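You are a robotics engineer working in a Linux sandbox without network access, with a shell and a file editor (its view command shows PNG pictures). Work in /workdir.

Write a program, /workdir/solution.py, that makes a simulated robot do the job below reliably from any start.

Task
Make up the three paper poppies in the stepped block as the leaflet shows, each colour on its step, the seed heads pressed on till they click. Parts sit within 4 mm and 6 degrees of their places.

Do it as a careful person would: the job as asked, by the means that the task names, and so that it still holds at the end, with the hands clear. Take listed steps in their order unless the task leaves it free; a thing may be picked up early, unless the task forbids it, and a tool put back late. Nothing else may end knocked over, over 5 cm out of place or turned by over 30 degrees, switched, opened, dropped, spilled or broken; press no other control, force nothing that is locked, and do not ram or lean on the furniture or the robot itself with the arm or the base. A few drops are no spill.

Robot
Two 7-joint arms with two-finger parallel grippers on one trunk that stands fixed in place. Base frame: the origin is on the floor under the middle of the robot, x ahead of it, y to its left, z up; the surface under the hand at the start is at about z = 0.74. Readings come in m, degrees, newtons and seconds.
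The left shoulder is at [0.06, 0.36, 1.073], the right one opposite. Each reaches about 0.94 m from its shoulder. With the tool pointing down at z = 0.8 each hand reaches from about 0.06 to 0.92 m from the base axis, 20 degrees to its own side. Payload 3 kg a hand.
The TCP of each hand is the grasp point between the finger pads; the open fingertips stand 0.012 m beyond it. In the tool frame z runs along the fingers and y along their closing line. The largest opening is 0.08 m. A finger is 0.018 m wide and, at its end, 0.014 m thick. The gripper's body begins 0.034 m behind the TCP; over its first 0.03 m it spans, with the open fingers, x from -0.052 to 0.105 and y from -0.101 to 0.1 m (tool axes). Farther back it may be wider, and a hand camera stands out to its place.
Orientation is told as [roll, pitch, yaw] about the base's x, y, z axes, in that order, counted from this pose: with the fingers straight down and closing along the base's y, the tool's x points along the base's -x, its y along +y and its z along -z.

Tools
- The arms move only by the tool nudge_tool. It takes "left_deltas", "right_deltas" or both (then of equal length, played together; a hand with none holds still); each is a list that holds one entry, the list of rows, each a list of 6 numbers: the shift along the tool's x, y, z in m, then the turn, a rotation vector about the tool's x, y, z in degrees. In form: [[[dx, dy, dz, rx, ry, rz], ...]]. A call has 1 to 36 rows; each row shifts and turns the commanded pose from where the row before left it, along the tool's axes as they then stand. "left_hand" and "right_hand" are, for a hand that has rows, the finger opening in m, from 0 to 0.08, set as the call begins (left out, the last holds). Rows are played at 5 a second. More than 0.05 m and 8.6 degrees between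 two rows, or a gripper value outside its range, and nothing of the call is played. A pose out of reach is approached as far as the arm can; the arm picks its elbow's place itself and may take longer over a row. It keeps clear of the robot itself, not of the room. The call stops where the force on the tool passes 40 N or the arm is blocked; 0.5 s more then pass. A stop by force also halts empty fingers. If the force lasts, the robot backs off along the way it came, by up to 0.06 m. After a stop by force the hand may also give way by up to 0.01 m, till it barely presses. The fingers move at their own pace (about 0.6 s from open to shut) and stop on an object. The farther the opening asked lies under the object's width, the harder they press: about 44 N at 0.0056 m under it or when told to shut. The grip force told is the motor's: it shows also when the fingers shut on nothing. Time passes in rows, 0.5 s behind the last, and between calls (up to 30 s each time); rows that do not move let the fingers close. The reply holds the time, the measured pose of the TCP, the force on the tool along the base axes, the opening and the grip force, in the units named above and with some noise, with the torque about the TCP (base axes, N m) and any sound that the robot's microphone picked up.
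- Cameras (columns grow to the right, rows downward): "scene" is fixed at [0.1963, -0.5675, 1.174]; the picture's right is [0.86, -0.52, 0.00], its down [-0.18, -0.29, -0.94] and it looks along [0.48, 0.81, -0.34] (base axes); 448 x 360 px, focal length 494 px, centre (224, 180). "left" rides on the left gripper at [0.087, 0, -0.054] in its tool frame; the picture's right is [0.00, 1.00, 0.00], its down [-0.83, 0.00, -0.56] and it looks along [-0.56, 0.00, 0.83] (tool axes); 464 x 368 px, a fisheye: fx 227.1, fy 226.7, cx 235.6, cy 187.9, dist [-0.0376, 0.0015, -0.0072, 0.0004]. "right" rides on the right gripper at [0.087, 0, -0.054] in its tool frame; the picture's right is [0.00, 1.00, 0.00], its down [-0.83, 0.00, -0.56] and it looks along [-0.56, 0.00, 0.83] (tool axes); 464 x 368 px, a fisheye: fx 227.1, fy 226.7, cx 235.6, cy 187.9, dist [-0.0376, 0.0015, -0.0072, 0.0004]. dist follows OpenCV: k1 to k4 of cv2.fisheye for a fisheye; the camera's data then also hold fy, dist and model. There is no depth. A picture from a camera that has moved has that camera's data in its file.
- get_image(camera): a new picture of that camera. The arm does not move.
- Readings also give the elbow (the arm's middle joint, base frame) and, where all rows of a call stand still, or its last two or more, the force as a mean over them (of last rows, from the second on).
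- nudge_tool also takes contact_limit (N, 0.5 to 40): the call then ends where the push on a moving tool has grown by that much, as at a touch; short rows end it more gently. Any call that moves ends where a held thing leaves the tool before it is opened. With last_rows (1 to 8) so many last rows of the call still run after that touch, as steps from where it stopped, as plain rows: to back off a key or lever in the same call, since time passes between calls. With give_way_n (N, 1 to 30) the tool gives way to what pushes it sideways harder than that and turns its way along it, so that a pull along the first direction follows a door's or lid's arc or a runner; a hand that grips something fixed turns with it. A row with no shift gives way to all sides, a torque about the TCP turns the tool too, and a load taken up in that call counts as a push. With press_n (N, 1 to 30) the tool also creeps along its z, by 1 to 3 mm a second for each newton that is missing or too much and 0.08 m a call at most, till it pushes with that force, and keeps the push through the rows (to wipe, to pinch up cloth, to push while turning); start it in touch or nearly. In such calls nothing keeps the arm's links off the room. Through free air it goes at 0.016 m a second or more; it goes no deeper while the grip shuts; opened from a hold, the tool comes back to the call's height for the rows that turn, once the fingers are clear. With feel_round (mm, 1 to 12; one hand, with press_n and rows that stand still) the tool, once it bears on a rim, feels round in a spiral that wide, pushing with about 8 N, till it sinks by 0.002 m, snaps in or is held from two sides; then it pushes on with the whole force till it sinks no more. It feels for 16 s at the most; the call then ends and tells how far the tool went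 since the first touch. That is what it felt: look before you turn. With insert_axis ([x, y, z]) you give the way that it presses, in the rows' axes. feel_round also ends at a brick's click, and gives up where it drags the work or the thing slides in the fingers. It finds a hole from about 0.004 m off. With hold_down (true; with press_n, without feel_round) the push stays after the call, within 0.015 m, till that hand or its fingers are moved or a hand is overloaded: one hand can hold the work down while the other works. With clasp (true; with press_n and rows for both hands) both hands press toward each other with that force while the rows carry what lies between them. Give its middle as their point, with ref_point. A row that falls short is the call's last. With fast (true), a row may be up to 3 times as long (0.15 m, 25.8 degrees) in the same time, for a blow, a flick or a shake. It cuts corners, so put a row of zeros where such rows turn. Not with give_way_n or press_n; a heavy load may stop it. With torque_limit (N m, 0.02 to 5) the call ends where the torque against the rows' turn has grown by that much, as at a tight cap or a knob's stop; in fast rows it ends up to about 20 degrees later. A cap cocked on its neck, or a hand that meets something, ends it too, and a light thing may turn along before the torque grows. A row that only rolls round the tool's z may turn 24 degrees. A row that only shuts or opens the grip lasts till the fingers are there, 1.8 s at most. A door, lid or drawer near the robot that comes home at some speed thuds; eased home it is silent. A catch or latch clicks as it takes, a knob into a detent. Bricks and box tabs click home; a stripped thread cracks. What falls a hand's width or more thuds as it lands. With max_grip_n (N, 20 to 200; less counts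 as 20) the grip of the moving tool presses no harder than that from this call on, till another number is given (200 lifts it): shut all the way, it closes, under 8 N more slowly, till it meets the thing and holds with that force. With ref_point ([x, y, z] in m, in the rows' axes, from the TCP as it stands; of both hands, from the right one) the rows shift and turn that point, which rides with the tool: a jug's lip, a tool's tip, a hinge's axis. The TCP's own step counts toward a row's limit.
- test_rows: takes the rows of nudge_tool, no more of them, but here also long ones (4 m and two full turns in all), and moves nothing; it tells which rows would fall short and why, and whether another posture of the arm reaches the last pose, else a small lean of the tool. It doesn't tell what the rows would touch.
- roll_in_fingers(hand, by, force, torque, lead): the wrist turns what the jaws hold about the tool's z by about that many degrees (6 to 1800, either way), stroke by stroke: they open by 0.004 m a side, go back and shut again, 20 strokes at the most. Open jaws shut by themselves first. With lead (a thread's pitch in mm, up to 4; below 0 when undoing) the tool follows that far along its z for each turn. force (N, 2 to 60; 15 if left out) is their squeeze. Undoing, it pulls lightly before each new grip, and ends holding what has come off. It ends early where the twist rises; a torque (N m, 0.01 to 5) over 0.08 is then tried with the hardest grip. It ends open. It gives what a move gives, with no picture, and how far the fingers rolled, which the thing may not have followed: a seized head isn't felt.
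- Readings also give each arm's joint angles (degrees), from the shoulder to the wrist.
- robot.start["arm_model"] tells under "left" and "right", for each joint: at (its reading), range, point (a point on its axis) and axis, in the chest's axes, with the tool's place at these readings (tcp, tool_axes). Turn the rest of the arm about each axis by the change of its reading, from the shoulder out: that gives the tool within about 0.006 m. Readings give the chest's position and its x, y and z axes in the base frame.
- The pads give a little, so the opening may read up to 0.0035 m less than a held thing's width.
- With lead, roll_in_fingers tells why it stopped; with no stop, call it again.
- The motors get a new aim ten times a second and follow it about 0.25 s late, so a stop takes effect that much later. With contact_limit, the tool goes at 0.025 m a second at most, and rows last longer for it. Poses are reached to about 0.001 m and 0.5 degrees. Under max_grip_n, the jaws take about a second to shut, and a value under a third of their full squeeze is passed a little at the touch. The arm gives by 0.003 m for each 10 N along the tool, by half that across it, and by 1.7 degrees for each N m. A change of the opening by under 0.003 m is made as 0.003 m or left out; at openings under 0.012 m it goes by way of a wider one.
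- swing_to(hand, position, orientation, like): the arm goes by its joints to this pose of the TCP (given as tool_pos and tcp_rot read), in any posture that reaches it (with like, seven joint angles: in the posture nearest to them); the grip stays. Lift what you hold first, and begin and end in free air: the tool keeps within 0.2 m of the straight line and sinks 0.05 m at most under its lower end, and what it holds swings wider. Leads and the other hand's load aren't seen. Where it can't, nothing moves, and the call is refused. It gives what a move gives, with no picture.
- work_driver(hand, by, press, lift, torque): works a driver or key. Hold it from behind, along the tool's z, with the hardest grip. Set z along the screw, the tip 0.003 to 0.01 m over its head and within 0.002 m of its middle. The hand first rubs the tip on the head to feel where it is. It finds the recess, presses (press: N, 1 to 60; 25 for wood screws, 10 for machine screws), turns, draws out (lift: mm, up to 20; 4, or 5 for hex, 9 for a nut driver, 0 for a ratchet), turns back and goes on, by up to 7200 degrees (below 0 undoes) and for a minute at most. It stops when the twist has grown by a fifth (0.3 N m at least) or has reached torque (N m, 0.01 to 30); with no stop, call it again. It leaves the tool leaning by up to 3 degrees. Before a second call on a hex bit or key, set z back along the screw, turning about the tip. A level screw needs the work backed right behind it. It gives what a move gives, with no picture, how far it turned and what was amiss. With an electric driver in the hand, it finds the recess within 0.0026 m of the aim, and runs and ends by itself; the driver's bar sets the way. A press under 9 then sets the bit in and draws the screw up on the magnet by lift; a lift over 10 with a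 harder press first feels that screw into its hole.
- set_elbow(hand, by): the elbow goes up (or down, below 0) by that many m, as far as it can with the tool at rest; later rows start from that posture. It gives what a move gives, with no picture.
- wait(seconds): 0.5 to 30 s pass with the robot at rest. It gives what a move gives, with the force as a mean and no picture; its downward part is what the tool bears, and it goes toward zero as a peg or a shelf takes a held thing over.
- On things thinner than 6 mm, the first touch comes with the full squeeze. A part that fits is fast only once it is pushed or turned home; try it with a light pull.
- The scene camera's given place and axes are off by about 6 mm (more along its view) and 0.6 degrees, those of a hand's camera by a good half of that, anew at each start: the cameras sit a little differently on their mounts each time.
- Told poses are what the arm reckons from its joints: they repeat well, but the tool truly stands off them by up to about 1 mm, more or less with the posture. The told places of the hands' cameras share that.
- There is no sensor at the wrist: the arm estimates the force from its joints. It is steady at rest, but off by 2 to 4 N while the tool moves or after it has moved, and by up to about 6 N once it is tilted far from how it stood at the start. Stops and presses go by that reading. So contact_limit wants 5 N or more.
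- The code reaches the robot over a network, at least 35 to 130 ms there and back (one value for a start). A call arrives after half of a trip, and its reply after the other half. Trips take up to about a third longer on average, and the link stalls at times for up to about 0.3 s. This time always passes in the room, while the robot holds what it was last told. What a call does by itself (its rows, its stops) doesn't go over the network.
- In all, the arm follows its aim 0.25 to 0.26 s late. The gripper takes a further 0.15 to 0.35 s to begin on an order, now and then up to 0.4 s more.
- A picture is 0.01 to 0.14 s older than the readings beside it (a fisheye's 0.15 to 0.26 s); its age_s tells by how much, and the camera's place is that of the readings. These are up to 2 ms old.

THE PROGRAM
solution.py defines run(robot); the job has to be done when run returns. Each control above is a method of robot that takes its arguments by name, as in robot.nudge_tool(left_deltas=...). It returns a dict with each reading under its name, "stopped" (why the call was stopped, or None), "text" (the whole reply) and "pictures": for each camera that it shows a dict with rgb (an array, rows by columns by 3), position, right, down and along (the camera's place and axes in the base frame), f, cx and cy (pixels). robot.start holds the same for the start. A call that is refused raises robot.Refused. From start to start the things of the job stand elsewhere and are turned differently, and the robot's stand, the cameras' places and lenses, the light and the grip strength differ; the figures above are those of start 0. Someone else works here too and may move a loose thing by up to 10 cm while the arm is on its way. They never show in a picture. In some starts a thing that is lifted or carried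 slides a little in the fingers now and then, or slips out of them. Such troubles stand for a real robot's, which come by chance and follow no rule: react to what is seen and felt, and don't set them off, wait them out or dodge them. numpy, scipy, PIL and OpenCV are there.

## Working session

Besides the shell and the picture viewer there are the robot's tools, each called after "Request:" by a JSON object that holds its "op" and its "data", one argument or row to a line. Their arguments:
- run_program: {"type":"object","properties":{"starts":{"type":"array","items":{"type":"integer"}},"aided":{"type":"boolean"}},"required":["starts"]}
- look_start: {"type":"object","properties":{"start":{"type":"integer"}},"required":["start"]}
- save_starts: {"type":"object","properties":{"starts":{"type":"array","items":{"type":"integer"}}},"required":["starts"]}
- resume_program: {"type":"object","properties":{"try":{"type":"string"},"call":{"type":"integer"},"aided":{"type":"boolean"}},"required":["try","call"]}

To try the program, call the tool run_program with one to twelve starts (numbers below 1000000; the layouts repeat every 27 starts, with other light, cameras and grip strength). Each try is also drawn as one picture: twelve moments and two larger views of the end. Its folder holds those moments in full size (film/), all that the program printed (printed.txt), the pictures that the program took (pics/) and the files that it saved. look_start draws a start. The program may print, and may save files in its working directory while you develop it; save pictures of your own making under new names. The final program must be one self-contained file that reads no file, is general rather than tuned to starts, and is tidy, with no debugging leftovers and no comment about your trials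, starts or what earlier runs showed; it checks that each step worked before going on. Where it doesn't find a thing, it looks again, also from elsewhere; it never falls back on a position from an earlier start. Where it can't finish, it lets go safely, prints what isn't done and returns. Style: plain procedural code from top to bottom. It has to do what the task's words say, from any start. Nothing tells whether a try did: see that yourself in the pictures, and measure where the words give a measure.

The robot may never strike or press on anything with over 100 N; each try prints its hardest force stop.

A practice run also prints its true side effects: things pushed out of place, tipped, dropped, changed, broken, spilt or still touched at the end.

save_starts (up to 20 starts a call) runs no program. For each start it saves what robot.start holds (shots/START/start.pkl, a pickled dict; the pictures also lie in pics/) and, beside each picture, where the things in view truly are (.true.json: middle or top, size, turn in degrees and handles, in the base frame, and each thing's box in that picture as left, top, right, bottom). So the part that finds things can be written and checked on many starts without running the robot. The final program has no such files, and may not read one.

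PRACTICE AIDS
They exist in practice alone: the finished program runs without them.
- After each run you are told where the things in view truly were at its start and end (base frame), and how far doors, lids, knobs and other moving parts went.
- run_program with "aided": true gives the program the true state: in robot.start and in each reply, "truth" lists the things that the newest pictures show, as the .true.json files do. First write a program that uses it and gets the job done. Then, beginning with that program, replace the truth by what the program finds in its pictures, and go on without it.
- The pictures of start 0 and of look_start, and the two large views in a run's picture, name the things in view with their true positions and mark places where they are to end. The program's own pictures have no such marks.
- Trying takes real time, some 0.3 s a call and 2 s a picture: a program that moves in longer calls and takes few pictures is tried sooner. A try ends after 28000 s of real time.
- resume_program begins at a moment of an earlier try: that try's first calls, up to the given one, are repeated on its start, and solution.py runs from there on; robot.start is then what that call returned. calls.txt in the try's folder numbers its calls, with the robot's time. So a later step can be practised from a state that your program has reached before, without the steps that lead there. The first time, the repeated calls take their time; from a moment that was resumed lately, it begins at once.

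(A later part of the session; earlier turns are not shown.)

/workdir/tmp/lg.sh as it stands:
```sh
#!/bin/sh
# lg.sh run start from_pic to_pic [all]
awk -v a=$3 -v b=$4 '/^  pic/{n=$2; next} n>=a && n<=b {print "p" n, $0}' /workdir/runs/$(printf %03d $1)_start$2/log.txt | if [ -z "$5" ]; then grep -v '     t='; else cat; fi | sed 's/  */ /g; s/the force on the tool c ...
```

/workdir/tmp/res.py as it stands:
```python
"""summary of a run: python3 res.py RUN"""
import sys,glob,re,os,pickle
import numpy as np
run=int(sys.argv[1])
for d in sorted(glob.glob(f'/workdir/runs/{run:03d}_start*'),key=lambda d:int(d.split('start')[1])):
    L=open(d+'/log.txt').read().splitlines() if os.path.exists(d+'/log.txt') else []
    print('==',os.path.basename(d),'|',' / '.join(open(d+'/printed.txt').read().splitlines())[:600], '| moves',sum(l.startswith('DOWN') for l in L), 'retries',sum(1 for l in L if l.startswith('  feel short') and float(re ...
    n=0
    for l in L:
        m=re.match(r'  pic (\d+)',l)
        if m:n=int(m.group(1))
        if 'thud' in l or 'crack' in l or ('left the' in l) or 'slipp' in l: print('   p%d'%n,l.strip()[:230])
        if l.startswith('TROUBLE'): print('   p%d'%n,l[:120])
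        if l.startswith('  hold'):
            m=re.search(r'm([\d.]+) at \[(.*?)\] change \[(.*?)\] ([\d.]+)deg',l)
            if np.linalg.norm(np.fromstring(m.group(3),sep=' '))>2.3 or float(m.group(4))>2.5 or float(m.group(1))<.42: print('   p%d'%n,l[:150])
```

Request:
{"op": "run_program", "data": {
  "starts": [54,55,56,57,58,60,61,62,65,66,69,76],
  "aided": true
}}

```text
start 54: the program ran to its end; ended at 1035 s after 644 calls; force stops 0; side effects: none; picture: runs/029_start54/film.png
truly, at the start (base frame, m): stepped block middle [0.649, 0.236, 0.767], turned -93.0 degrees; poppy stem middle [0.783, 0.013, 0.814], turned -85.0 degrees; leaf collar middle [0.482, 0.094, 0.751], turned -173.0 degrees; large orange petal cup middle [0.643, 0.011, 0.754], turned 101.0 degrees; small orange petal cup middle [0.758, 0.451, 0.753], turned -163.0 degrees; poppy stem middle [0.787, -0.038, 0.814], turned -85.0 degrees; leaf collar middle [0.545, 0.006, 0.751], turned 119.0 degrees; large yellow petal cup middle [0.441, 0.45, 0.754], turned 124.0 degrees; small yellow petal cup middle [0.538, 0.256, 0.753], turned 4.0 degrees; poppy stem middle [0.792, -0.09, 0.814], turned -85.0 degrees; leaf collar middle [0.408, 0.226, 0.751], turned 86.0 degrees; large pink petal cup middle [0.647, 0.482, 0.754], turned 48.0 degrees; small pink petal cup middle [0.766, 0.222, 0.753], turned -37.0 degrees; seed head middle [0.523, 0.334, 0.749], turned 15.0 degrees; seed head middle [0.505, 0.157, 0.749], turned 93.0 degrees; seed head middle [0.551, -0.087, 0.749], turned -5.0 degrees
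truly, at the end (base frame, m): stepped block middle [0.649, 0.236, 0.767], turned -93.0 degrees; poppy stem middle [0.645, 0.143, 0.814], turned -88.0 degrees; leaf collar middle [0.649, 0.236, 0.819], turned 35.0 degrees; large orange petal cup middle [0.654, 0.331, 0.896], turned 83.0 degrees; small orange petal cup middle [0.654, 0.331, 0.903], turned -98.0 degrees; poppy stem middle [0.649, 0.237, 0.826], turned -89.0 degrees; leaf collar middle [0.654, 0.331, 0.831], turned 123.0 degrees; large yellow petal cup middle [0.649, 0.237, 0.884], turned 82.0 degrees; small yellow petal cup middle [0.65, 0.237, 0.891], turned -99.0 degrees; poppy stem middle [0.654, 0.33, 0.838], turned -55.0 degrees; leaf collar middle [0.644, 0.143, 0.807], turned 108.0 degrees; large pink petal cup middle [0.644, 0.143, 0.872], turned 85.0 degrees; small pink petal cup middle [0.644, 0.143, 0.879], turned -95.0 degrees; seed head middle [0.654, 0.33, 0.914], turned -55.0 degrees; seed head middle [0.645, 0.143, 0.89], turned -143.0 degrees; seed head middle [0.649, 0.237, 0.902], turned -53.0 degrees
stem: the head is not where it was
collar: the collar is not where it was
The three poppies are made up.
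cpu 42 pics 139 calls 461

start 55: the program ran to its end; ended at 919 s after 608 calls; force stops 0; side effects: none; picture: runs/029_start55/film.png
truly, at the start (base frame, m): stepped block middle [0.621, 0.311, 0.767], turned -87.0 degrees; poppy stem middle [0.799, 0.007, 0.814], turned -83.0 degrees; leaf collar middle [0.729, 0.297, 0.751], turned -134.0 degrees; large orange petal cup middle [0.647, -0.074, 0.754], turned -10.0 degrees; small orange petal cup middle [0.765, 0.39, 0.753], turned -70.0 degrees; poppy stem middle [0.806, -0.045, 0.814], turned -83.0 degrees; leaf collar middle [0.746, 0.1, 0.751], turned 95.0 degrees; large yellow petal cup middle [0.435, 0.523, 0.754], turned -127.0 degrees; small yellow petal cup middle [0.448, 0.225, 0.753], turned 1.0 degrees; poppy stem middle [0.812, -0.096, 0.814], turned -83.0 degrees; leaf collar middle [0.473, 0.104, 0.751], turned 80.0 degrees; large pink petal cup middle [0.744, 0.508, 0.754], turned -19.0 degrees; small pink petal cup middle [0.791, 0.2, 0.753], turned -174.0 degrees; seed head middle [0.647, 0.093, 0.749], turned 93.0 degrees; seed head middle [0.55, 0.04, 0.749], turned -90.0 degrees; seed head middle [0.393, 0.159, 0.749], turned -152.0 degrees
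truly, at the end (base frame, m): stepped block middle [0.621, 0.311, 0.767], turned -87.0 degrees; poppy stem middle [0.626, 0.217, 0.814], turned -79.0 degrees; leaf collar middle [0.62, 0.311, 0.819], turned 39.0 degrees; large orange petal cup middle [0.615, 0.405, 0.896], turned 19.0 degrees; small orange petal cup middle [0.615, 0.405, 0.903], turned -3.0 degrees; poppy stem middle [0.621, 0.311, 0.826], turned -81.0 degrees; leaf collar middle [0.615, 0.405, 0.831], turned 129.0 degrees; large yellow petal cup middle [0.62, 0.311, 0.884], turned -127.0 degrees; small yellow petal cup middle [0.621, 0.311, 0.891], turned -1.0 degrees; poppy stem middle [0.615, 0.405, 0.838], turned -64.0 degrees; leaf collar middle [0.626, 0.217, 0.807], turned 113.0 degrees; large pink petal cup middle [0.626, 0.218, 0.872], turned -127.0 degrees; small pink petal cup middle [0.626, 0.218, 0.879], turned 87.0 degrees; seed head middle [0.626, 0.217, 0.89], turned -56.0 degrees; seed head middle [0.615, 0.405, 0.914], turned -31.0 degrees; seed head middle [0.621, 0.311, 0.902], turned -51.0 degrees
collar: the collar is not where it was
The three poppies are made up.
cpu 32 pics 127 calls 433

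start 56: the program ran to its end; ended at 968 s after 625 calls; force stops 0; side effects: none; picture: runs/029_start56/film.png
truly, at the start (base frame, m): stepped block middle [0.642, 0.259, 0.767], turned -98.0 degrees; poppy stem middle [0.772, 0.055, 0.814], turned -97.0 degrees; leaf collar middle [0.473, 0.33, 0.751], turned 64.0 degrees; large orange petal cup middle [0.664, -0.001, 0.754], turned -1.0 degrees; small orange petal cup middle [0.747, 0.267, 0.753], turned 95.0 degrees; poppy stem middle [0.766, 0.004, 0.814], turned -97.0 degrees; leaf collar middle [0.457, 0.089, 0.751], turned -24.0 degrees; large yellow petal cup middle [0.567, 0.503, 0.754], turned 25.0 degrees; small yellow petal cup middle [0.567, 0.061, 0.753], turned 162.0 degrees; poppy stem middle [0.759, -0.048, 0.814], turned -97.0 degrees; leaf collar middle [0.677, -0.11, 0.751], turned -3.0 degrees; large pink petal cup middle [0.727, 0.484, 0.754], turned -142.0 degrees; small pink petal cup middle [0.741, 0.18, 0.753], turned -93.0 degrees; seed head middle [0.81, -0.12, 0.749], turned 21.0 degrees; seed head middle [0.457, -0.045, 0.749], turned 69.0 degrees; seed head middle [0.654, 0.074, 0.749], turned 44.0 degrees
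truly, at the end (base frame, m): stepped block middle [0.642, 0.259, 0.767], turned -98.0 degrees; poppy stem middle [0.629, 0.166, 0.814], turned -61.0 degrees; leaf collar middle [0.629, 0.166, 0.807], turned 103.0 degrees; large orange petal cup middle [0.655, 0.353, 0.896], turned 7.0 degrees; small orange petal cup middle [0.655, 0.353, 0.903], turned 77.0 degrees; poppy stem middle [0.642, 0.259, 0.826], turned -76.0 degrees; leaf collar middle [0.642, 0.259, 0.819], turned 30.0 degrees; large yellow petal cup middle [0.642, 0.259, 0.884], turned 7.0 degrees; small yellow petal cup middle [0.642, 0.259, 0.891], turned 76.0 degrees; poppy stem middle [0.655, 0.352, 0.838], turned -110.0 degrees; leaf collar middle [0.655, 0.353, 0.831], turned -62.0 degrees; large pink petal cup middle [0.63, 0.166, 0.872], turned 79.0 degrees; small pink petal cup middle [0.629, 0.167, 0.879], turned -103.0 degrees; seed head middle [0.655, 0.352, 0.914], turned -63.0 degrees; seed head middle [0.642, 0.259, 0.902], turned -72.0 degrees; seed head middle [0.629, 0.166, 0.891], turned -76.0 degrees
The three poppies are made up.
cpu 30 pics 120 calls 468

start 57: the program ran to its end; ended at 936 s after 634 calls; force stops 0; side effects: none; picture: runs/029_start57/film.png
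truly, at the start (base frame, m): stepped block middle [0.673, 0.23, 0.767], turned -83.0 degrees; poppy stem middle [0.835, 0.061, 0.814], turned -84.0 degrees; leaf collar middle [0.529, 0.2, 0.751], turned 72.0 degrees; large orange petal cup middle [0.559, -0.118, 0.754], turned -38.0 degrees; small orange petal cup middle [0.815, 0.207, 0.753], turned 93.0 degrees; poppy stem middle [0.84, 0.009, 0.814], turned -84.0 degrees; leaf collar middle [0.696, 0.439, 0.751], turned -177.0 degrees; large yellow petal cup middle [0.39, 0.405, 0.754], turned 47.0 degrees; small yellow petal cup middle [0.686, -0.107, 0.753], turned -57.0 degrees; poppy stem middle [0.845, -0.042, 0.814], turned -84.0 degrees; leaf collar middle [0.355, 0.188, 0.751], turned 10.0 degrees; large pink petal cup middle [0.581, 0.499, 0.754], turned 108.0 degrees; small pink petal cup middle [0.553, 0.349, 0.753], turned 17.0 degrees; seed head middle [0.685, 0.03, 0.749], turned -45.0 degrees; seed head middle [0.76, -0.037, 0.749], turned 55.0 degrees; seed head middle [0.578, 0.084, 0.749], turned -143.0 degrees
truly, at the end (base frame, m): stepped block middle [0.673, 0.23, 0.767], turned -83.0 degrees; poppy stem middle [0.685, 0.137, 0.814], turned -109.0 degrees; leaf collar middle [0.66, 0.324, 0.831], turned 130.0 degrees; large orange petal cup middle [0.66, 0.324, 0.896], turned 22.0 degrees; small orange petal cup middle [0.661, 0.324, 0.903], turned 0.0 degrees; poppy stem middle [0.673, 0.231, 0.826], turned -92.0 degrees; leaf collar middle [0.685, 0.137, 0.807], turned 118.0 degrees; large yellow petal cup middle [0.673, 0.231, 0.884], turned 21.0 degrees; small yellow petal cup middle [0.673, 0.23, 0.891], turned -89.0 degrees; poppy stem middle [0.661, 0.324, 0.838], turned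 -92.0 degrees; leaf collar middle [0.672, 0.23, 0.819], turned 44.0 degrees; large pink petal cup middle [0.685, 0.137, 0.872], turned 94.0 degrees; small pink petal cup middle [0.685, 0.138, 0.879], turned 3.0 degrees; seed head middle [0.661, 0.324, 0.914], turned -64.0 degrees; seed head middle [0.673, 0.231, 0.902], turned -54.0 degrees; seed head middle [0.685, 0.137, 0.89], turned -60.0 degrees
small pink: the small pink is not where it was
The three poppies are made up.
cpu 31 pics 130 calls 460

start 58: the program ran to its end; ended at 897 s after 551 calls; force stops 0; side effects: none; picture: runs/029_start58/film.png
truly, at the start (base frame, m): stepped block middle [0.692, 0.354, 0.767], turned 74.0 degrees; poppy stem middle [0.829, 0.204, 0.814], turned -91.0 degrees; leaf collar middle [0.525, 0.429, 0.751], turned -37.0 degrees; large orange petal cup middle [0.682, 0.132, 0.754], turned -102.0 degrees; small orange petal cup middle [0.834, 0.44, 0.753], turned -56.0 degrees; poppy stem middle [0.828, 0.152, 0.814], turned -91.0 degrees; leaf collar middle [0.428, 0.121, 0.751], turned 40.0 degrees; large yellow petal cup middle [0.654, 0.57, 0.754], turned -9.0 degrees; small yellow petal cup middle [0.502, 0.291, 0.753], turned 30.0 degrees; poppy stem middle [0.827, 0.1, 0.814], turned -91.0 degrees; leaf collar middle [0.577, 0.014, 0.751], turned 50.0 degrees; large pink petal cup middle [0.796, 0.573, 0.754], turned 129.0 degrees; small pink petal cup middle [0.835, 0.282, 0.753], turned -145.0 degrees; seed head middle [0.586, 0.11, 0.749], turned -177.0 degrees; seed head middle [0.863, 0.009, 0.749], turned 49.0 degrees; seed head middle [0.77, 0.005, 0.749], turned -109.0 degrees
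truly, at the end (base frame, m): stepped block middle [0.692, 0.354, 0.767], turned 74.0 degrees; poppy stem middle [0.718, 0.445, 0.814], turned -47.0 degrees; leaf collar middle [0.718, 0.445, 0.807], turned -85.0 degrees; large orange petal cup middle [0.666, 0.264, 0.896], turned -111.0 degrees; small orange petal cup middle [0.666, 0.264, 0.903], turned -112.0 degrees; poppy stem middle [0.692, 0.354, 0.826], turned -61.0 degrees; leaf collar middle [0.666, 0.264, 0.831], turned 109.0 degrees; large yellow petal cup middle [0.692, 0.354, 0.884], turned 36.0 degrees; small yellow petal cup middle [0.692, 0.354, 0.891], turned -20.0 degrees; poppy stem middle [0.667, 0.264, 0.838], turned -107.0 degrees; leaf collar middle [0.692, 0.355, 0.819], turned -158.0 degrees; large pink petal cup middle [0.718, 0.445, 0.872], turned 35.0 degrees; small pink petal cup middle [0.718, 0.445, 0.879], turned 68.0 degrees; seed head middle [0.666, 0.264, 0.914], turned -43.0 degrees; seed head middle [0.718, 0.445, 0.89], turned -22.0 degrees; seed head middle [0.692, 0.354, 0.902], turned -34.0 degrees
The three poppies are made up.
cpu 31 pics 113 calls 403

start 60: the program ran to its end; ended at 952 s after 611 calls; force stops 0; side effects: none; picture: runs/029_start60/film.png
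truly, at the start (base frame, m): stepped block middle [0.681, 0.224, 0.767], turned -91.0 degrees; poppy stem middle [0.803, 0.057, 0.814], turned -103.0 degrees; leaf collar middle [0.523, 0.334, 0.751], turned 26.0 degrees; large orange petal cup middle [0.497, -0.082, 0.754], turned -92.0 degrees; small orange petal cup middle [0.803, 0.43, 0.753], turned 122.0 degrees; poppy stem middle [0.792, 0.006, 0.814], turned -103.0 degrees; leaf collar middle [0.503, 0.241, 0.751], turned 80.0 degrees; large yellow petal cup middle [0.44, 0.486, 0.754], turned -157.0 degrees; small yellow petal cup middle [0.782, 0.151, 0.753], turned -79.0 degrees; poppy stem middle [0.781, -0.045, 0.814], turned -103.0 degrees; leaf collar middle [0.463, 0.076, 0.751], turned -99.0 degrees; large pink petal cup middle [0.687, 0.478, 0.754], turned -28.0 degrees; small pink petal cup middle [0.656, 0.034, 0.753], turned 11.0 degrees; seed head middle [0.554, 0.125, 0.749], turned 138.0 degrees; seed head middle [0.442, 0.159, 0.749], turned 89.0 degrees; seed head middle [0.877, -0.052, 0.749], turned 9.0 degrees
truly, at the end (base frame, m): stepped block middle [0.681, 0.224, 0.767], turned -91.0 degrees; poppy stem middle [0.679, 0.13, 0.814], turned -90.0 degrees; leaf collar middle [0.682, 0.318, 0.831], turned -55.0 degrees; large orange petal cup middle [0.682, 0.318, 0.896], turned -57.0 degrees; small orange petal cup middle [0.682, 0.318, 0.903], turned 84.0 degrees; poppy stem middle [0.681, 0.224, 0.826], turned -90.0 degrees; leaf collar middle [0.68, 0.13, 0.807], turned 112.0 degrees; large yellow petal cup middle [0.681, 0.224, 0.884], turned 158.0 degrees; small yellow petal cup middle [0.68, 0.224, 0.891], turned -98.0 degrees; poppy stem middle [0.682, 0.318, 0.838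], turned -104.0 degrees; leaf collar middle [0.681, 0.225, 0.819], turned -144.0 degrees; large pink petal cup middle [0.68, 0.13, 0.872], turned -132.0 degrees; small pink petal cup middle [0.68, 0.13, 0.879], turned -6.0 degrees; seed head middle [0.681, 0.224, 0.902], turned -39.0 degrees; seed head middle [0.679, 0.13, 0.89], turned -61.0 degrees; seed head middle [0.682, 0.318, 0.914], turned -36.0 degrees
The three poppies are made up.
cpu 30 pics 119 calls 449

start 61: the program ran to its end; ended at 967 s after 602 calls; force stops 0; side effects: none; picture: runs/029_start61/film.png
truly, at the start (base frame, m): stepped block middle [0.571, 0.294, 0.767], turned 92.0 degrees; poppy stem middle [0.808, 0.116, 0.814], turned -88.0 degrees; leaf collar middle [0.439, 0.358, 0.751], turned 124.0 degrees; large orange petal cup middle [0.455, 0.15, 0.754], turned -90.0 degrees; small orange petal cup middle [0.803, 0.456, 0.753], turned 32.0 degrees; poppy stem middle [0.81, 0.064, 0.814], turned -88.0 degrees; leaf collar middle [0.496, 0.021, 0.751], turned -103.0 degrees; large yellow petal cup middle [0.498, 0.501, 0.754], turned 76.0 degrees; small yellow petal cup middle [0.733, -0.054, 0.753], turned 5.0 degrees; poppy stem middle [0.813, 0.013, 0.814], turned -88.0 degrees; leaf collar middle [0.589, -0.053, 0.751], turned 21.0 degrees; large pink petal cup middle [0.691, 0.451, 0.754], turned 19.0 degrees; small pink petal cup middle [0.789, 0.242, 0.753], turned -150.0 degrees; seed head middle [0.574, 0.014, 0.749], turned -19.0 degrees; seed head middle [0.412, 0.282, 0.749], turned -62.0 degrees; seed head middle [0.566, 0.099, 0.749], turned -152.0 degrees
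truly, at the end (base frame, m): stepped block middle [0.571, 0.294, 0.767], turned 92.0 degrees; poppy stem middle [0.567, 0.387, 0.814], turned -71.0 degrees; leaf collar middle [0.567, 0.388, 0.807], turned 111.0 degrees; large orange petal cup middle [0.574, 0.2, 0.896], turned -20.0 degrees; small orange petal cup middle [0.575, 0.2, 0.903], turned -4.0 degrees; poppy stem middle [0.571, 0.294, 0.826], turned -70.0 degrees; leaf collar middle [0.57, 0.294, 0.819], turned -142.0 degrees; large yellow petal cup middle [0.57, 0.294, 0.884], turned 53.0 degrees; small yellow petal cup middle [0.57, 0.294, 0.891], turned -1.0 degrees; poppy stem middle [0.575, 0.2, 0.838], turned -100.0 degrees; leaf collar middle [0.575, 0.2, 0.831], turned 127.0 degrees; large pink petal cup middle [0.567, 0.388, 0.872], turned 51.0 degrees; small pink petal cup middle [0.567, 0.388, 0.879], turned 86.0 degrees; seed head middle [0.571, 0.294, 0.902], turned -58.0 degrees; seed head middle [0.567, 0.387, 0.89], turned -52.0 degrees; seed head middle [0.575, 0.2, 0.914], turned -49.0 degrees
collar: the collar is not where it was
The three poppies are made up.
cpu 34 pics 128 calls 424

start 62: the program ran to its end; ended at 1022 s after 665 calls; force stops 0; side effects: none; picture: runs/029_start62/film.png
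truly, at the start (base frame, m): stepped block middle [0.726, 0.308, 0.767], turned -88.0 degrees; poppy stem middle [0.82, 0.062, 0.814], turned -79.0 degrees; leaf collar middle [0.539, 0.381, 0.751], turned -18.0 degrees; large orange petal cup middle [0.51, 0.208, 0.754], turned 105.0 degrees; small orange petal cup middle [0.601, 0.642, 0.753], turned 5.0 degrees; poppy stem middle [0.83, 0.011, 0.814], turned -79.0 degrees; leaf collar middle [0.831, 0.174, 0.751], turned -148.0 degrees; large yellow petal cup middle [0.506, 0.485, 0.754], turned -59.0 degrees; small yellow petal cup middle [0.731, -0.07, 0.753], turned 80.0 degrees; poppy stem middle [0.84, -0.04, 0.814], turned -79.0 degrees; leaf collar middle [0.571, 0.07, 0.751], turned 131.0 degrees; large pink petal cup middle [0.686, 0.534, 0.754], turned -84.0 degrees; small pink petal cup middle [0.814, 0.499, 0.753], turned -81.0 degrees; seed head middle [0.606, 0.314, 0.749], turned -60.0 degrees; seed head middle [0.61, -0.012, 0.749], turned -59.0 degrees; seed head middle [0.618, 0.229, 0.749], turned 27.0 degrees
truly, at the end (base frame, m): stepped block middle [0.726, 0.308, 0.767], turned -88.0 degrees; poppy stem middle [0.729, 0.214, 0.814], turned -80.0 degrees; leaf collar middle [0.73, 0.214, 0.807], turned -68.0 degrees; large orange petal cup middle [0.724, 0.401, 0.896], turned 161.0 degrees; small orange petal cup middle [0.724, 0.401, 0.903], turned -5.0 degrees; poppy stem middle [0.726, 0.308, 0.826], turned -62.0 degrees; leaf collar middle [0.723, 0.402, 0.831], turned 125.0 degrees; large yellow petal cup middle [0.726, 0.308, 0.884], turned -55.0 degrees; small yellow petal cup middle [0.726, 0.308, 0.891], turned 176.0 degrees; poppy stem middle [0.723, 0.402, 0.838],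 turned -61.0 degrees; leaf collar middle [0.726, 0.307, 0.819], turned 37.0 degrees; large pink petal cup middle [0.729, 0.214, 0.872], turned -56.0 degrees; small pink petal cup middle [0.729, 0.214, 0.879], turned -4.0 degrees; seed head middle [0.726, 0.308, 0.902], turned -67.0 degrees; seed head middle [0.724, 0.402, 0.915], turned -44.0 degrees; seed head middle [0.729, 0.214, 0.89], turned -39.0 degrees
stem: the collar is not where it was
head: the head is not seen in the other hand
Not done: the head of the orange flower did not click
cpu 33 pics 131 calls 485

start 65: the program ran to its end; ended at 1047 s after 675 calls; force stops 0; side effects: none; picture: runs/029_start65/film.png
truly, at the start (base frame, m): stepped block middle [0.687, 0.257, 0.767], turned -76.0 degrees; poppy stem middle [0.808, 0.017, 0.814], turned -89.0 degrees; leaf collar middle [0.419, 0.289, 0.751], turned -85.0 degrees; large orange petal cup middle [0.468, -0.008, 0.754], turned -124.0 degrees; small orange petal cup middle [0.718, 0.505, 0.753], turned 115.0 degrees; poppy stem middle [0.808, -0.035, 0.814], turned -89.0 degrees; leaf collar middle [0.539, 0.24, 0.751], turned -107.0 degrees; large yellow petal cup middle [0.547, 0.626, 0.754], turned -2.0 degrees; small yellow petal cup middle [0.708, -0.083, 0.753], turned -129.0 degrees; poppy stem middle [0.809, -0.087, 0.814], turned -89.0 degrees; leaf collar middle [0.412, 0.164, 0.751], turned -16.0 degrees; large pink petal cup middle [0.541, 0.363, 0.754], turned -177.0 degrees; small pink petal cup middle [0.812, 0.451, 0.753], turned -103.0 degrees; seed head middle [0.601, -0.083, 0.749], turned 74.0 degrees; seed head middle [0.565, 0.071, 0.749], turned 126.0 degrees; seed head middle [0.707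, 0.037, 0.749], turned 87.0 degrees
truly, at the end (base frame, m): stepped block middle [0.687, 0.257, 0.767], turned -76.0 degrees; poppy stem middle [0.71, 0.166, 0.814], turned -69.0 degrees; leaf collar middle [0.71, 0.165, 0.807], turned -55.0 degrees; large orange petal cup middle [0.664, 0.348, 0.896], turned -118.0 degrees; small orange petal cup middle [0.664, 0.348, 0.903], turned 8.0 degrees; poppy stem middle [0.687, 0.257, 0.826], turned -76.0 degrees; leaf collar middle [0.664, 0.348, 0.831], turned -31.0 degrees; large yellow petal cup middle [0.687, 0.257, 0.884], turned -44.0 degrees; small yellow petal cup middle [0.687, 0.257, 0.891], turned -82.0 degrees; poppy stem middle [0.664, 0.348, 0.838], turned -94.0 degrees; leaf collar middle [0.687, 0.256, 0.819], turned -127.0 degrees; large pink petal cup middle [0.71, 0.166, 0.872], turned 173.0 degrees; small pink petal cup middle [0.71, 0.166, 0.879], turned -169.0 degrees; seed head middle [0.664, 0.348, 0.914], turned -48.0 degrees; seed head middle [0.71, 0.166, 0.89], turned -57.0 degrees; seed head middle [0.687, 0.257, 0.902], turned -116.0 degrees
small yellow: the small yellow does not go on
head: the left hand did not get there: stopped in row 5 (left hand): the held thing left the tool; the commanded pose is now the measured one
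head: the right hand did not get there: stopped in row 15 (right hand): the held thing left the tool; the commanded pose is now the measured one
The three poppies are made up.
cpu 31 pics 140 calls 484

start 66: the program ran to its end; ended at 1043 s after 672 calls; force stops 0; side effects: none; picture: runs/029_start66/film.png
truly, at the start (base frame, m): stepped block middle [0.665, 0.3, 0.767], turned -90.0 degrees; poppy stem middle [0.77, 0.085, 0.814], turned -75.0 degrees; leaf collar middle [0.45, 0.426, 0.751], turned -72.0 degrees; large orange petal cup middle [0.536, -0.022, 0.754], turned 139.0 degrees; small orange petal cup middle [0.786, 0.456, 0.753], turned -9.0 degrees; poppy stem middle [0.784, 0.035, 0.814], turned -75.0 degrees; leaf collar middle [0.595, 0.371, 0.751], turned -92.0 degrees; large yellow petal cup middle [0.459, 0.548, 0.754], turned 146.0 degrees; small yellow petal cup middle [0.811, 0.195, 0.753], turned -162.0 degrees; poppy stem middle [0.797, -0.015, 0.814], turned -75.0 degrees; leaf collar middle [0.585, 0.109, 0.751], turned -15.0 degrees; large pink petal cup middle [0.673, 0.519, 0.754], turned -18.0 degrees; small pink petal cup middle [0.759, 0.356, 0.753], turned 32.0 degrees; seed head middle [0.425, 0.122, 0.749], turned 3.0 degrees; seed head middle [0.545, 0.367, 0.749], turned 33.0 degrees; seed head middle [0.459, 0.325, 0.749], turned 162.0 degrees
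truly, at the end (base frame, m): stepped block middle [0.665, 0.3, 0.767], turned -90.0 degrees; poppy stem middle [0.665, 0.206, 0.814], turned -75.0 degrees; leaf collar middle [0.665, 0.206, 0.807], turned -70.0 degrees; large orange petal cup middle [0.664, 0.394, 0.896], turned 158.0 degrees; small orange petal cup middle [0.664, 0.394, 0.903], turned -95.0 degrees; poppy stem middle [0.665, 0.3, 0.826], turned -60.0 degrees; leaf collar middle [0.665, 0.395, 0.831], turned 125.0 degrees; large yellow petal cup middle [0.665, 0.3, 0.884], turned 86.0 degrees; small yellow petal cup middle [0.665, 0.3, 0.891], turned 83.0 degrees; poppy stem middle [0.665, 0.394, 0.838], turned -76.0 degrees; leaf collar middle [0.665, 0.3, 0.819], turned -143.0 degrees; large pink petal cup middle [0.665, 0.206, 0.872], turned 15.0 degrees; small pink petal cup middle [0.665, 0.206, 0.879], turned -4.0 degrees; seed head middle [0.665, 0.394, 0.914], turned -59.0 degrees; seed head middle [0.665, 0.3, 0.902], turned -57.0 degrees; seed head middle [0.665, 0.206, 0.89], turned -52.0 degrees
stem: the collar is not where it was
The three poppies are made up.
cpu 41 pics 140 calls 482

start 69: the program ran to its end; ended at 880 s after 567 calls; force stops 0; side effects: none; picture: runs/029_start69/film.png
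truly, at the start (base frame, m): stepped block middle [0.405, 0.386, 0.767], turned -89.0 degrees; poppy stem middle [0.814, 0.233, 0.814], turned -91.0 degrees; leaf collar middle [0.548, 0.38, 0.751], turned -73.0 degrees; large orange petal cup middle [0.546, 0.257, 0.754], turned 27.0 degrees; small orange petal cup middle [0.665, 0.527, 0.753], turned 117.0 degrees; poppy stem middle [0.813, 0.181, 0.814], turned -91.0 degrees; leaf collar middle [0.687, 0.216, 0.751], turned 17.0 degrees; large yellow petal cup middle [0.555, 0.585, 0.754], turned -8.0 degrees; small yellow petal cup middle [0.782, 0.002, 0.753], turned 11.0 degrees; poppy stem middle [0.811, 0.129, 0.814], turned -91.0 degrees; leaf collar middle [0.682, 0.008, 0.751], turned -84.0 degrees; large pink petal cup middle [0.79, 0.569, 0.754], turned 2.0 degrees; small pink petal cup middle [0.751, 0.469, 0.753], turned -7.0 degrees; seed head middle [0.754, 0.105, 0.749], turned -71.0 degrees; seed head middle [0.739, 0.338, 0.749], turned -68.0 degrees; seed head middle [0.654, 0.394, 0.749], turned -153.0 degrees
truly, at the end (base frame, m): stepped block middle [0.405, 0.386, 0.767], turned -89.0 degrees; poppy stem middle [0.404, 0.48, 0.838], turned -105.0 degrees; leaf collar middle [0.403, 0.48, 0.831], turned -55.0 degrees; large orange petal cup middle [0.403, 0.48, 0.896], turned 87.0 degrees; small orange petal cup middle [0.403, 0.48, 0.903], turned 86.0 degrees; poppy stem middle [0.405, 0.386, 0.826], turned -18.0 degrees; leaf collar middle [0.405, 0.387, 0.819], turned 38.0 degrees; large yellow petal cup middle [0.405, 0.386, 0.884], turned -56.0 degrees; small yellow petal cup middle [0.405, 0.386, 0.891], turned -3.0 degrees; poppy stem middle [0.406, 0.292, 0.814], turned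 -39.0 degrees; leaf collar middle [0.405, 0.292, 0.807], turned -72.0 degrees; large pink petal cup middle [0.406, 0.292, 0.872], turned -129.0 degrees; small pink petal cup middle [0.406, 0.292, 0.879], turned -91.0 degrees; seed head middle [0.405, 0.386, 0.902], turned -50.0 degrees; seed head middle [0.404, 0.48, 0.914], turned -39.0 degrees; seed head middle [0.406, 0.292, 0.89], turned -47.0 degrees
The three poppies are made up.
cpu 29 pics 116 calls 413

start 76: the program ran to its end; ended at 1103 s after 685 calls; force stops 0; side effects: none; picture: runs/029_start76/film.png
truly, at the start (base frame, m): stepped block middle [0.667, 0.28, 0.767], turned -90.0 degrees; poppy stem middle [0.808, 0.047, 0.814], turned -85.0 degrees; leaf collar middle [0.405, 0.313, 0.751], turned -100.0 degrees; large orange petal cup middle [0.672, 0.022, 0.754], turned -171.0 degrees; small orange petal cup middle [0.532, 0.354, 0.753], turned 159.0 degrees; poppy stem middle [0.812, -0.005, 0.814], turned -85.0 degrees; leaf collar middle [0.378, 0.091, 0.751], turned -86.0 degrees; large yellow petal cup middle [0.446, 0.51, 0.754], turned -113.0 degrees; small yellow petal cup middle [0.528, 0.237, 0.753], turned 130.0 degrees; poppy stem middle [0.816, -0.056, 0.814], turned -85.0 degrees; leaf collar middle [0.526, 0.144, 0.751], turned 34.0 degrees; large pink petal cup middle [0.77, 0.392, 0.754], turned -15.0 degrees; small pink petal cup middle [0.791, 0.295, 0.753], turned -173.0 degrees; seed head middle [0.665, -0.092, 0.749], turned 138.0 degrees; seed head middle [0.573, -0.079, 0.749], turned -66.0 degrees; seed head middle [0.806, -0.132, 0.749], turned 116.0 degrees
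truly, at the end (base frame, m): stepped block middle [0.667, 0.28, 0.767], turned -90.0 degrees; poppy stem middle [0.668, 0.186, 0.814], turned -85.0 degrees; leaf collar middle [0.668, 0.279, 0.819], turned -141.0 degrees; large orange petal cup middle [0.667, 0.375, 0.896], turned -121.0 degrees; small orange petal cup middle [0.667, 0.374, 0.903], turned 87.0 degrees; poppy stem middle [0.667, 0.28, 0.826], turned -71.0 degrees; leaf collar middle [0.668, 0.186, 0.807], turned -69.0 degrees; large yellow petal cup middle [0.667, 0.28, 0.884], turned -130.0 degrees; small yellow petal cup middle [0.667, 0.28, 0.891], turned 84.0 degrees; poppy stem middle [0.667, 0.374, 0.838], turned -66.0 degrees; leaf collar middle [0.667, 0.374, 0.831], turned 88.0 degrees; large pink petal cup middle [0.668, 0.186, 0.872], turned -57.0 degrees; small pink petal cup middle [0.668, 0.186, 0.879], turned 175.0 degrees; seed head middle [0.667, 0.28, 0.902], turned 123.0 degrees; seed head middle [0.667, 0.374, 0.914], turned -46.0 degrees; seed head middle [0.668, 0.186, 0.89], turned 158.0 degrees
collar: the right hand did not get there: out of reach
collar: the right hand did not get there: stopped in row 19 (right hand): the held thing left the tool; the commanded pose is now the measured one
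head: the left hand did not get there: stopped in row 8 (left hand): the held thing left the tool; the commanded pose is now the measured one
The three poppies are made up.
cpu 38 pics 148 calls 489
```

```bash
cd /workdir; python3 tmp/res.py 29 | sed 's/the commanded pose is now the measured one//g; s/  */ /g' | cut -c1-210; grep -h probe runs/029_*/log.txt | awk '{k=$2" "$3" "$5; c[k]++} END{for(k in c) print k, c[k]}' | sort | tr '\n' ';'
```

```text
== 029_start54 | stem: the head is not where it was / collar: the collar is not where it was / The three poppies are made up. / cpu 42 pics 139 calls 461 | moves 4 retries 0
 p20 TROUBLE the head is not where it was match 0.0684931506849315
 p59 TROUBLE the collar is not where it was match 0.0
== 029_start55 | collar: the collar is not where it was / The three poppies are made up. / cpu 32 pics 127 calls 433 | moves 3 retries 0
 p36 TROUBLE the collar is not where it was match 0.0
== 029_start56 | The three poppies are made up. / cpu 30 pics 120 calls 468 | moves 4 retries 1
 p107 hold head m0.95 at [4.1 0. 3.1] change [-0.4 0. -1.5] 11.9deg est-true [-0.1 -2.7 -0.8] tilt 33.0/28 yaw 90/-115.0
== 029_start57 | small pink: the small pink is not where it was / The three poppies are made up. / cpu 31 pics 130 calls 460 | moves 4 retries 0
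 p80 TROUBLE the small pink is not where it was match 0.0
== 029_start58 | The three poppies are made up. / cpu 31 pics 113 calls 403 | moves 3 retries 0
== 029_start60 | The three poppies are made up. / cpu 30 pics 119 calls 449 | moves 5 retries 0
== 029_start61 | collar: the collar is not where it was / The three poppies are made up. / cpu 34 pics 128 calls 424 | moves 4 retries 0
 p48 TROUBLE the collar is not where it was match 0.04861111111111111
== 029_start62 | stem: the collar is not where it was / head: the head is not seen in the other hand / Not done: the head of the orange flower did not click / cpu 33 pics 131 calls 485 | moves 4 retries 0
 p12 TROUBLE the collar is not where it was match 0.0
 p117 TROUBLE the head is not seen in the other hand match 0.2708333333333333
== 029_start65 | small yellow: the small yellow does not go on / head: the left hand did not get there: stopped in row 5 (left hand): the held thing left the tool; / head: the right hand did not get there: stop
 p22 hold stem m0.72 at [ 41.9 -0.5 103.1] change [ 2.1 -0.5 -1.2] 1.2deg est-true [-1.9 1. 1.4] tilt 1.0/1 yaw 13/-76.0
 p34 hold collar m0.85 at [ 0.8 0.2 18.8] change [1. 0.2 0.1] 3.9deg est-true [1. 0.6 1. ] tilt 3.7/4 yaw -67/-66.0
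 p40 hold collar m0.97 at [ 0.6 -0. 18.6] change [ 0.6 -0. -0.4] 2.6deg est-true [0.7 0.8 0.8] tilt 2.6/3 yaw -138/-138.0
 p74 hold small yellow m0.50 at [-3.5 -1.2 27.2] change [-3.8 -1.2 -1.9] 7.4deg est-true [ 3.3 1.4 -0. ] tilt 7.2/14 yaw 6/-78.0
 p76 hold small yellow m0.50 at [-5.4 -0.4 27.1] change [-1.8 -0.4 -0.8] 3.9deg est-true [ 4.5 0.9 -0.9] tilt 4.0/17 yaw 12/-68.0
 p76 TROUBLE the small yellow does not go on match 0.9274193548387096
 p100 t=734 l n=5 move [ 450.6 81.6 1072.1] [0.0, -45.1, -90.1] F [0.1, 0.5, 2.0] op 0.0 stopped in row 5 (left hand): the held thing left the tool; ['heard: thud']
 p100 TROUBLE the left hand did not get there: stopped in row 5 (left hand): the held thing left the tool; match 0.5673076923076923
 p100 TROUBLE the left hand did not get there: stopped in row 5 (left hand): the held thing left the tool; the commanded pose 
 p113 t=815 r n=17 move [ 446.4 -2.2 1030.2] [0.0, -36.0, 83.7] F [1.9, 0.8, 2.9] op 0.0 stopped in row 15 (right hand): the held thing left the tool; ['heard: thud']
 p113 TROUBLE the right hand did not get there: stopped in row 15 (right hand): the held thing left the tool; match 0.9192546583850931
 p113 TROUBLE the right hand did not get there: stopped in row 15 (right hand): the held thing left the tool; the commanded po
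== 029_start66 | stem: the collar is not where it was / The three poppies are made up. / cpu 41 pics 140 calls 482 | moves 8 retries 0
 p12 TROUBLE the collar is not where it was match 0.0
 p123 hold head m1.00 at [-0.3 0. 33. ] change [0. 0. 2.8] 1.1deg est-true [-1.1 1.7 0.2] tilt 1.0/2 yaw 121/-51.0
== 029_start69 | The three poppies are made up. / cpu 29 pics 116 calls 413 | moves 4 retries 0
 p46 hold collar m0.89 at [ 0.7 0. 18.2] change [0.9 0. 0.7] 3.7deg est-true [-0.5 0.2 0.9] tilt 3.7/4 yaw -73/-73.0
== 029_start76 | collar: the right hand did not get there: out of reach / collar: the right hand did not get there: stopped in row 19 (right hand): the held thing left the tool; / head: the left hand did not ge
 p40 TROUBLE the right hand did not get there: out of reach match 0.6415094339622641
 p40 t=292 r n=31 move [ 569.8 -180.7 1030.4] [-0.5, -12.2, 53.7] F [1.3, 0.5, -0.3] op 0.0 stopped in row 19 (right hand): the held thing left the tool; ['heard: thud']
 p40 TROUBLE the right hand did not get there: stopped in row 19 (right hand): the held thing left the tool; match 0.6415094339622641
 p40 TROUBLE the right hand did not get there: stopped in row 19 (right hand): the held thing left the tool; the commanded po
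 p59 hold collar m0.88 at [ 0.7 0.1 18.4] change [0.7 0.1 0.2] 2.7deg est-true [-0.5 0.8 0.2] tilt 2.5/3 yaw -78/-77.0
 p118 t=835 l n=12 move [ 573.1 199.6 1044.3] [-0.3, -17.0, -70.4] F [-0.5, -0.2, 2.2] op 0.0 stopped in row 8 (left hand): the held thing left the tool; ['heard: thud']
 p118 TROUBLE the left hand did not get there: stopped in row 8 (left hand): the held thing left the tool; match 0.5533980582524272
 p118 TROUBLE the left hand did not get there: stopped in row 8 (left hand): the held thing left the tool; the commanded pose 
collar True 1 19;collar True 2 10;collar True 3 3;collar True 5 2;collar True 6 2;head False 3 1;head True 1 35;head True 2 1;large True 1 36;small False 3 2;small True 1 35;small True 3 1;stem False 2 1;stem False 4 2;stem True 1 33;stem True 2 1;stem True 3 1;stem True 4 1;
```

```bash
cd /workdir && W=150 tmp/lg.sh 29 65 96 101 all | head -32; echo ....; W=150 tmp/lg.sh 29 65 111 113 all | head -20; echo; W=150 tmp/lg.sh 29 76 38 40 all; echo ...; W=150 tmp/lg.sh 29 76 116 118 all
```

```text
....

...bash: tmp/lg.sh: No such file or directory
bash: tmp/lg.sh: No such file or directory
bash: tmp/lg.sh: No such file or directory
bash: tmp/lg.sh: No such file or directory
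```

```bash
cd /workdir && ls -la tmp | head -70; ls runs/029_start65 | tail -5
```

```text
total 9672
drwxr-xr-x 2 agent agent    4096 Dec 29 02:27 .
drwxr-xr-x 8 agent agent    4096 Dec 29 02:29 ..
-rw-r--r-- 1 agent agent    1047 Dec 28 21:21 X.pkl
-rw-r--r-- 1 agent agent    4850 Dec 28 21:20 bun.py
-rw-r--r-- 1 agent agent    1903 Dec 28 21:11 cls.py
-rw-r--r-- 1 agent agent    1731 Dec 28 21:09 col.py
-rw-r--r-- 1 agent agent     197 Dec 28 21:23 det.py
-rw-r--r-- 1 agent agent     288 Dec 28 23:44 ed.py
-rw-r--r-- 1 agent agent    1803 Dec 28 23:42 hold.py
-rw-r--r-- 1 agent agent    1565 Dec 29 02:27 jb.py
-rw-r--r-- 1 agent agent  313123 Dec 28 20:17 lay.png
-rw-r--r-- 1 agent agent    1341 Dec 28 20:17 lay.py
-rw-r--r-- 1 agent agent    1069 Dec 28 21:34 lf.py
-rw-r--r-- 1 agent agent     813 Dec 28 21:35 lf2.py
-rw-r--r-- 1 agent agent 3119222 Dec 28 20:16 m1.png
-rw-r--r-- 1 agent agent 2886749 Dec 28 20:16 m2.png
-rwxr-xr-x 1 agent agent     419 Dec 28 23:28 mkexp.sh
-rw-r--r-- 1 agent agent     620 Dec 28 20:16 mont.py
-rw-r--r-- 1 agent agent     749 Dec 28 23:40 moved.py
-rw-r--r-- 1 agent agent    4189 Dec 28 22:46 off.py
-rw-r--r-- 1 agent agent     612 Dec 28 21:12 pad.py
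-rw-r--r-- 1 agent agent    1180 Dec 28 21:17 pad2.py
-rw-r--r-- 1 agent agent     639 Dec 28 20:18 pk.py
-rw-r--r-- 1 agent agent    2041 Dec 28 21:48 plan.py
-rw-r--r-- 1 agent agent    1078 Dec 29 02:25 res.py
-rw-r--r-- 1 agent agent     967 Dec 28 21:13 shp.py
-rw-r--r-- 1 agent agent     868 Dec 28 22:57 sm.py
-rw-r--r-- 1 agent agent    1576 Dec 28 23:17 st.py
-rw-r--r-- 1 agent agent     993 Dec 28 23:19 st2.py
-rw-r--r-- 1 agent agent    1191 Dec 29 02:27 t1.py
-rw-r--r-- 1 agent agent     937 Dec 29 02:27 t2.py
-rw-r--r-- 1 agent agent    1168 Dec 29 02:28 t3.py
-rw-r--r-- 1 agent agent     951 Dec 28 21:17 t4.py
-rw-r--r-- 1 agent agent     428 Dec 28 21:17 t5.py
-rw-r--r-- 1 agent agent     971 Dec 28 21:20 t6.py
-rw-r--r-- 1 agent agent     724 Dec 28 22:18 t7.py
-rw-r--r-- 1 agent agent     974 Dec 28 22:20 t8.py
-rw-r--r-- 1 agent agent     247 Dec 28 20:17 truth.py
-rw-r--r-- 1 agent agent     923 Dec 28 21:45 walls.py
-rw-r--r-- 1 agent agent  538009 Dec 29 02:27 z.png
-rw-r--r-- 1 agent agent 2881825 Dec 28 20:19 z2.png
p139.pkl
p140.pkl
pics
printed.txt
solution.py
```

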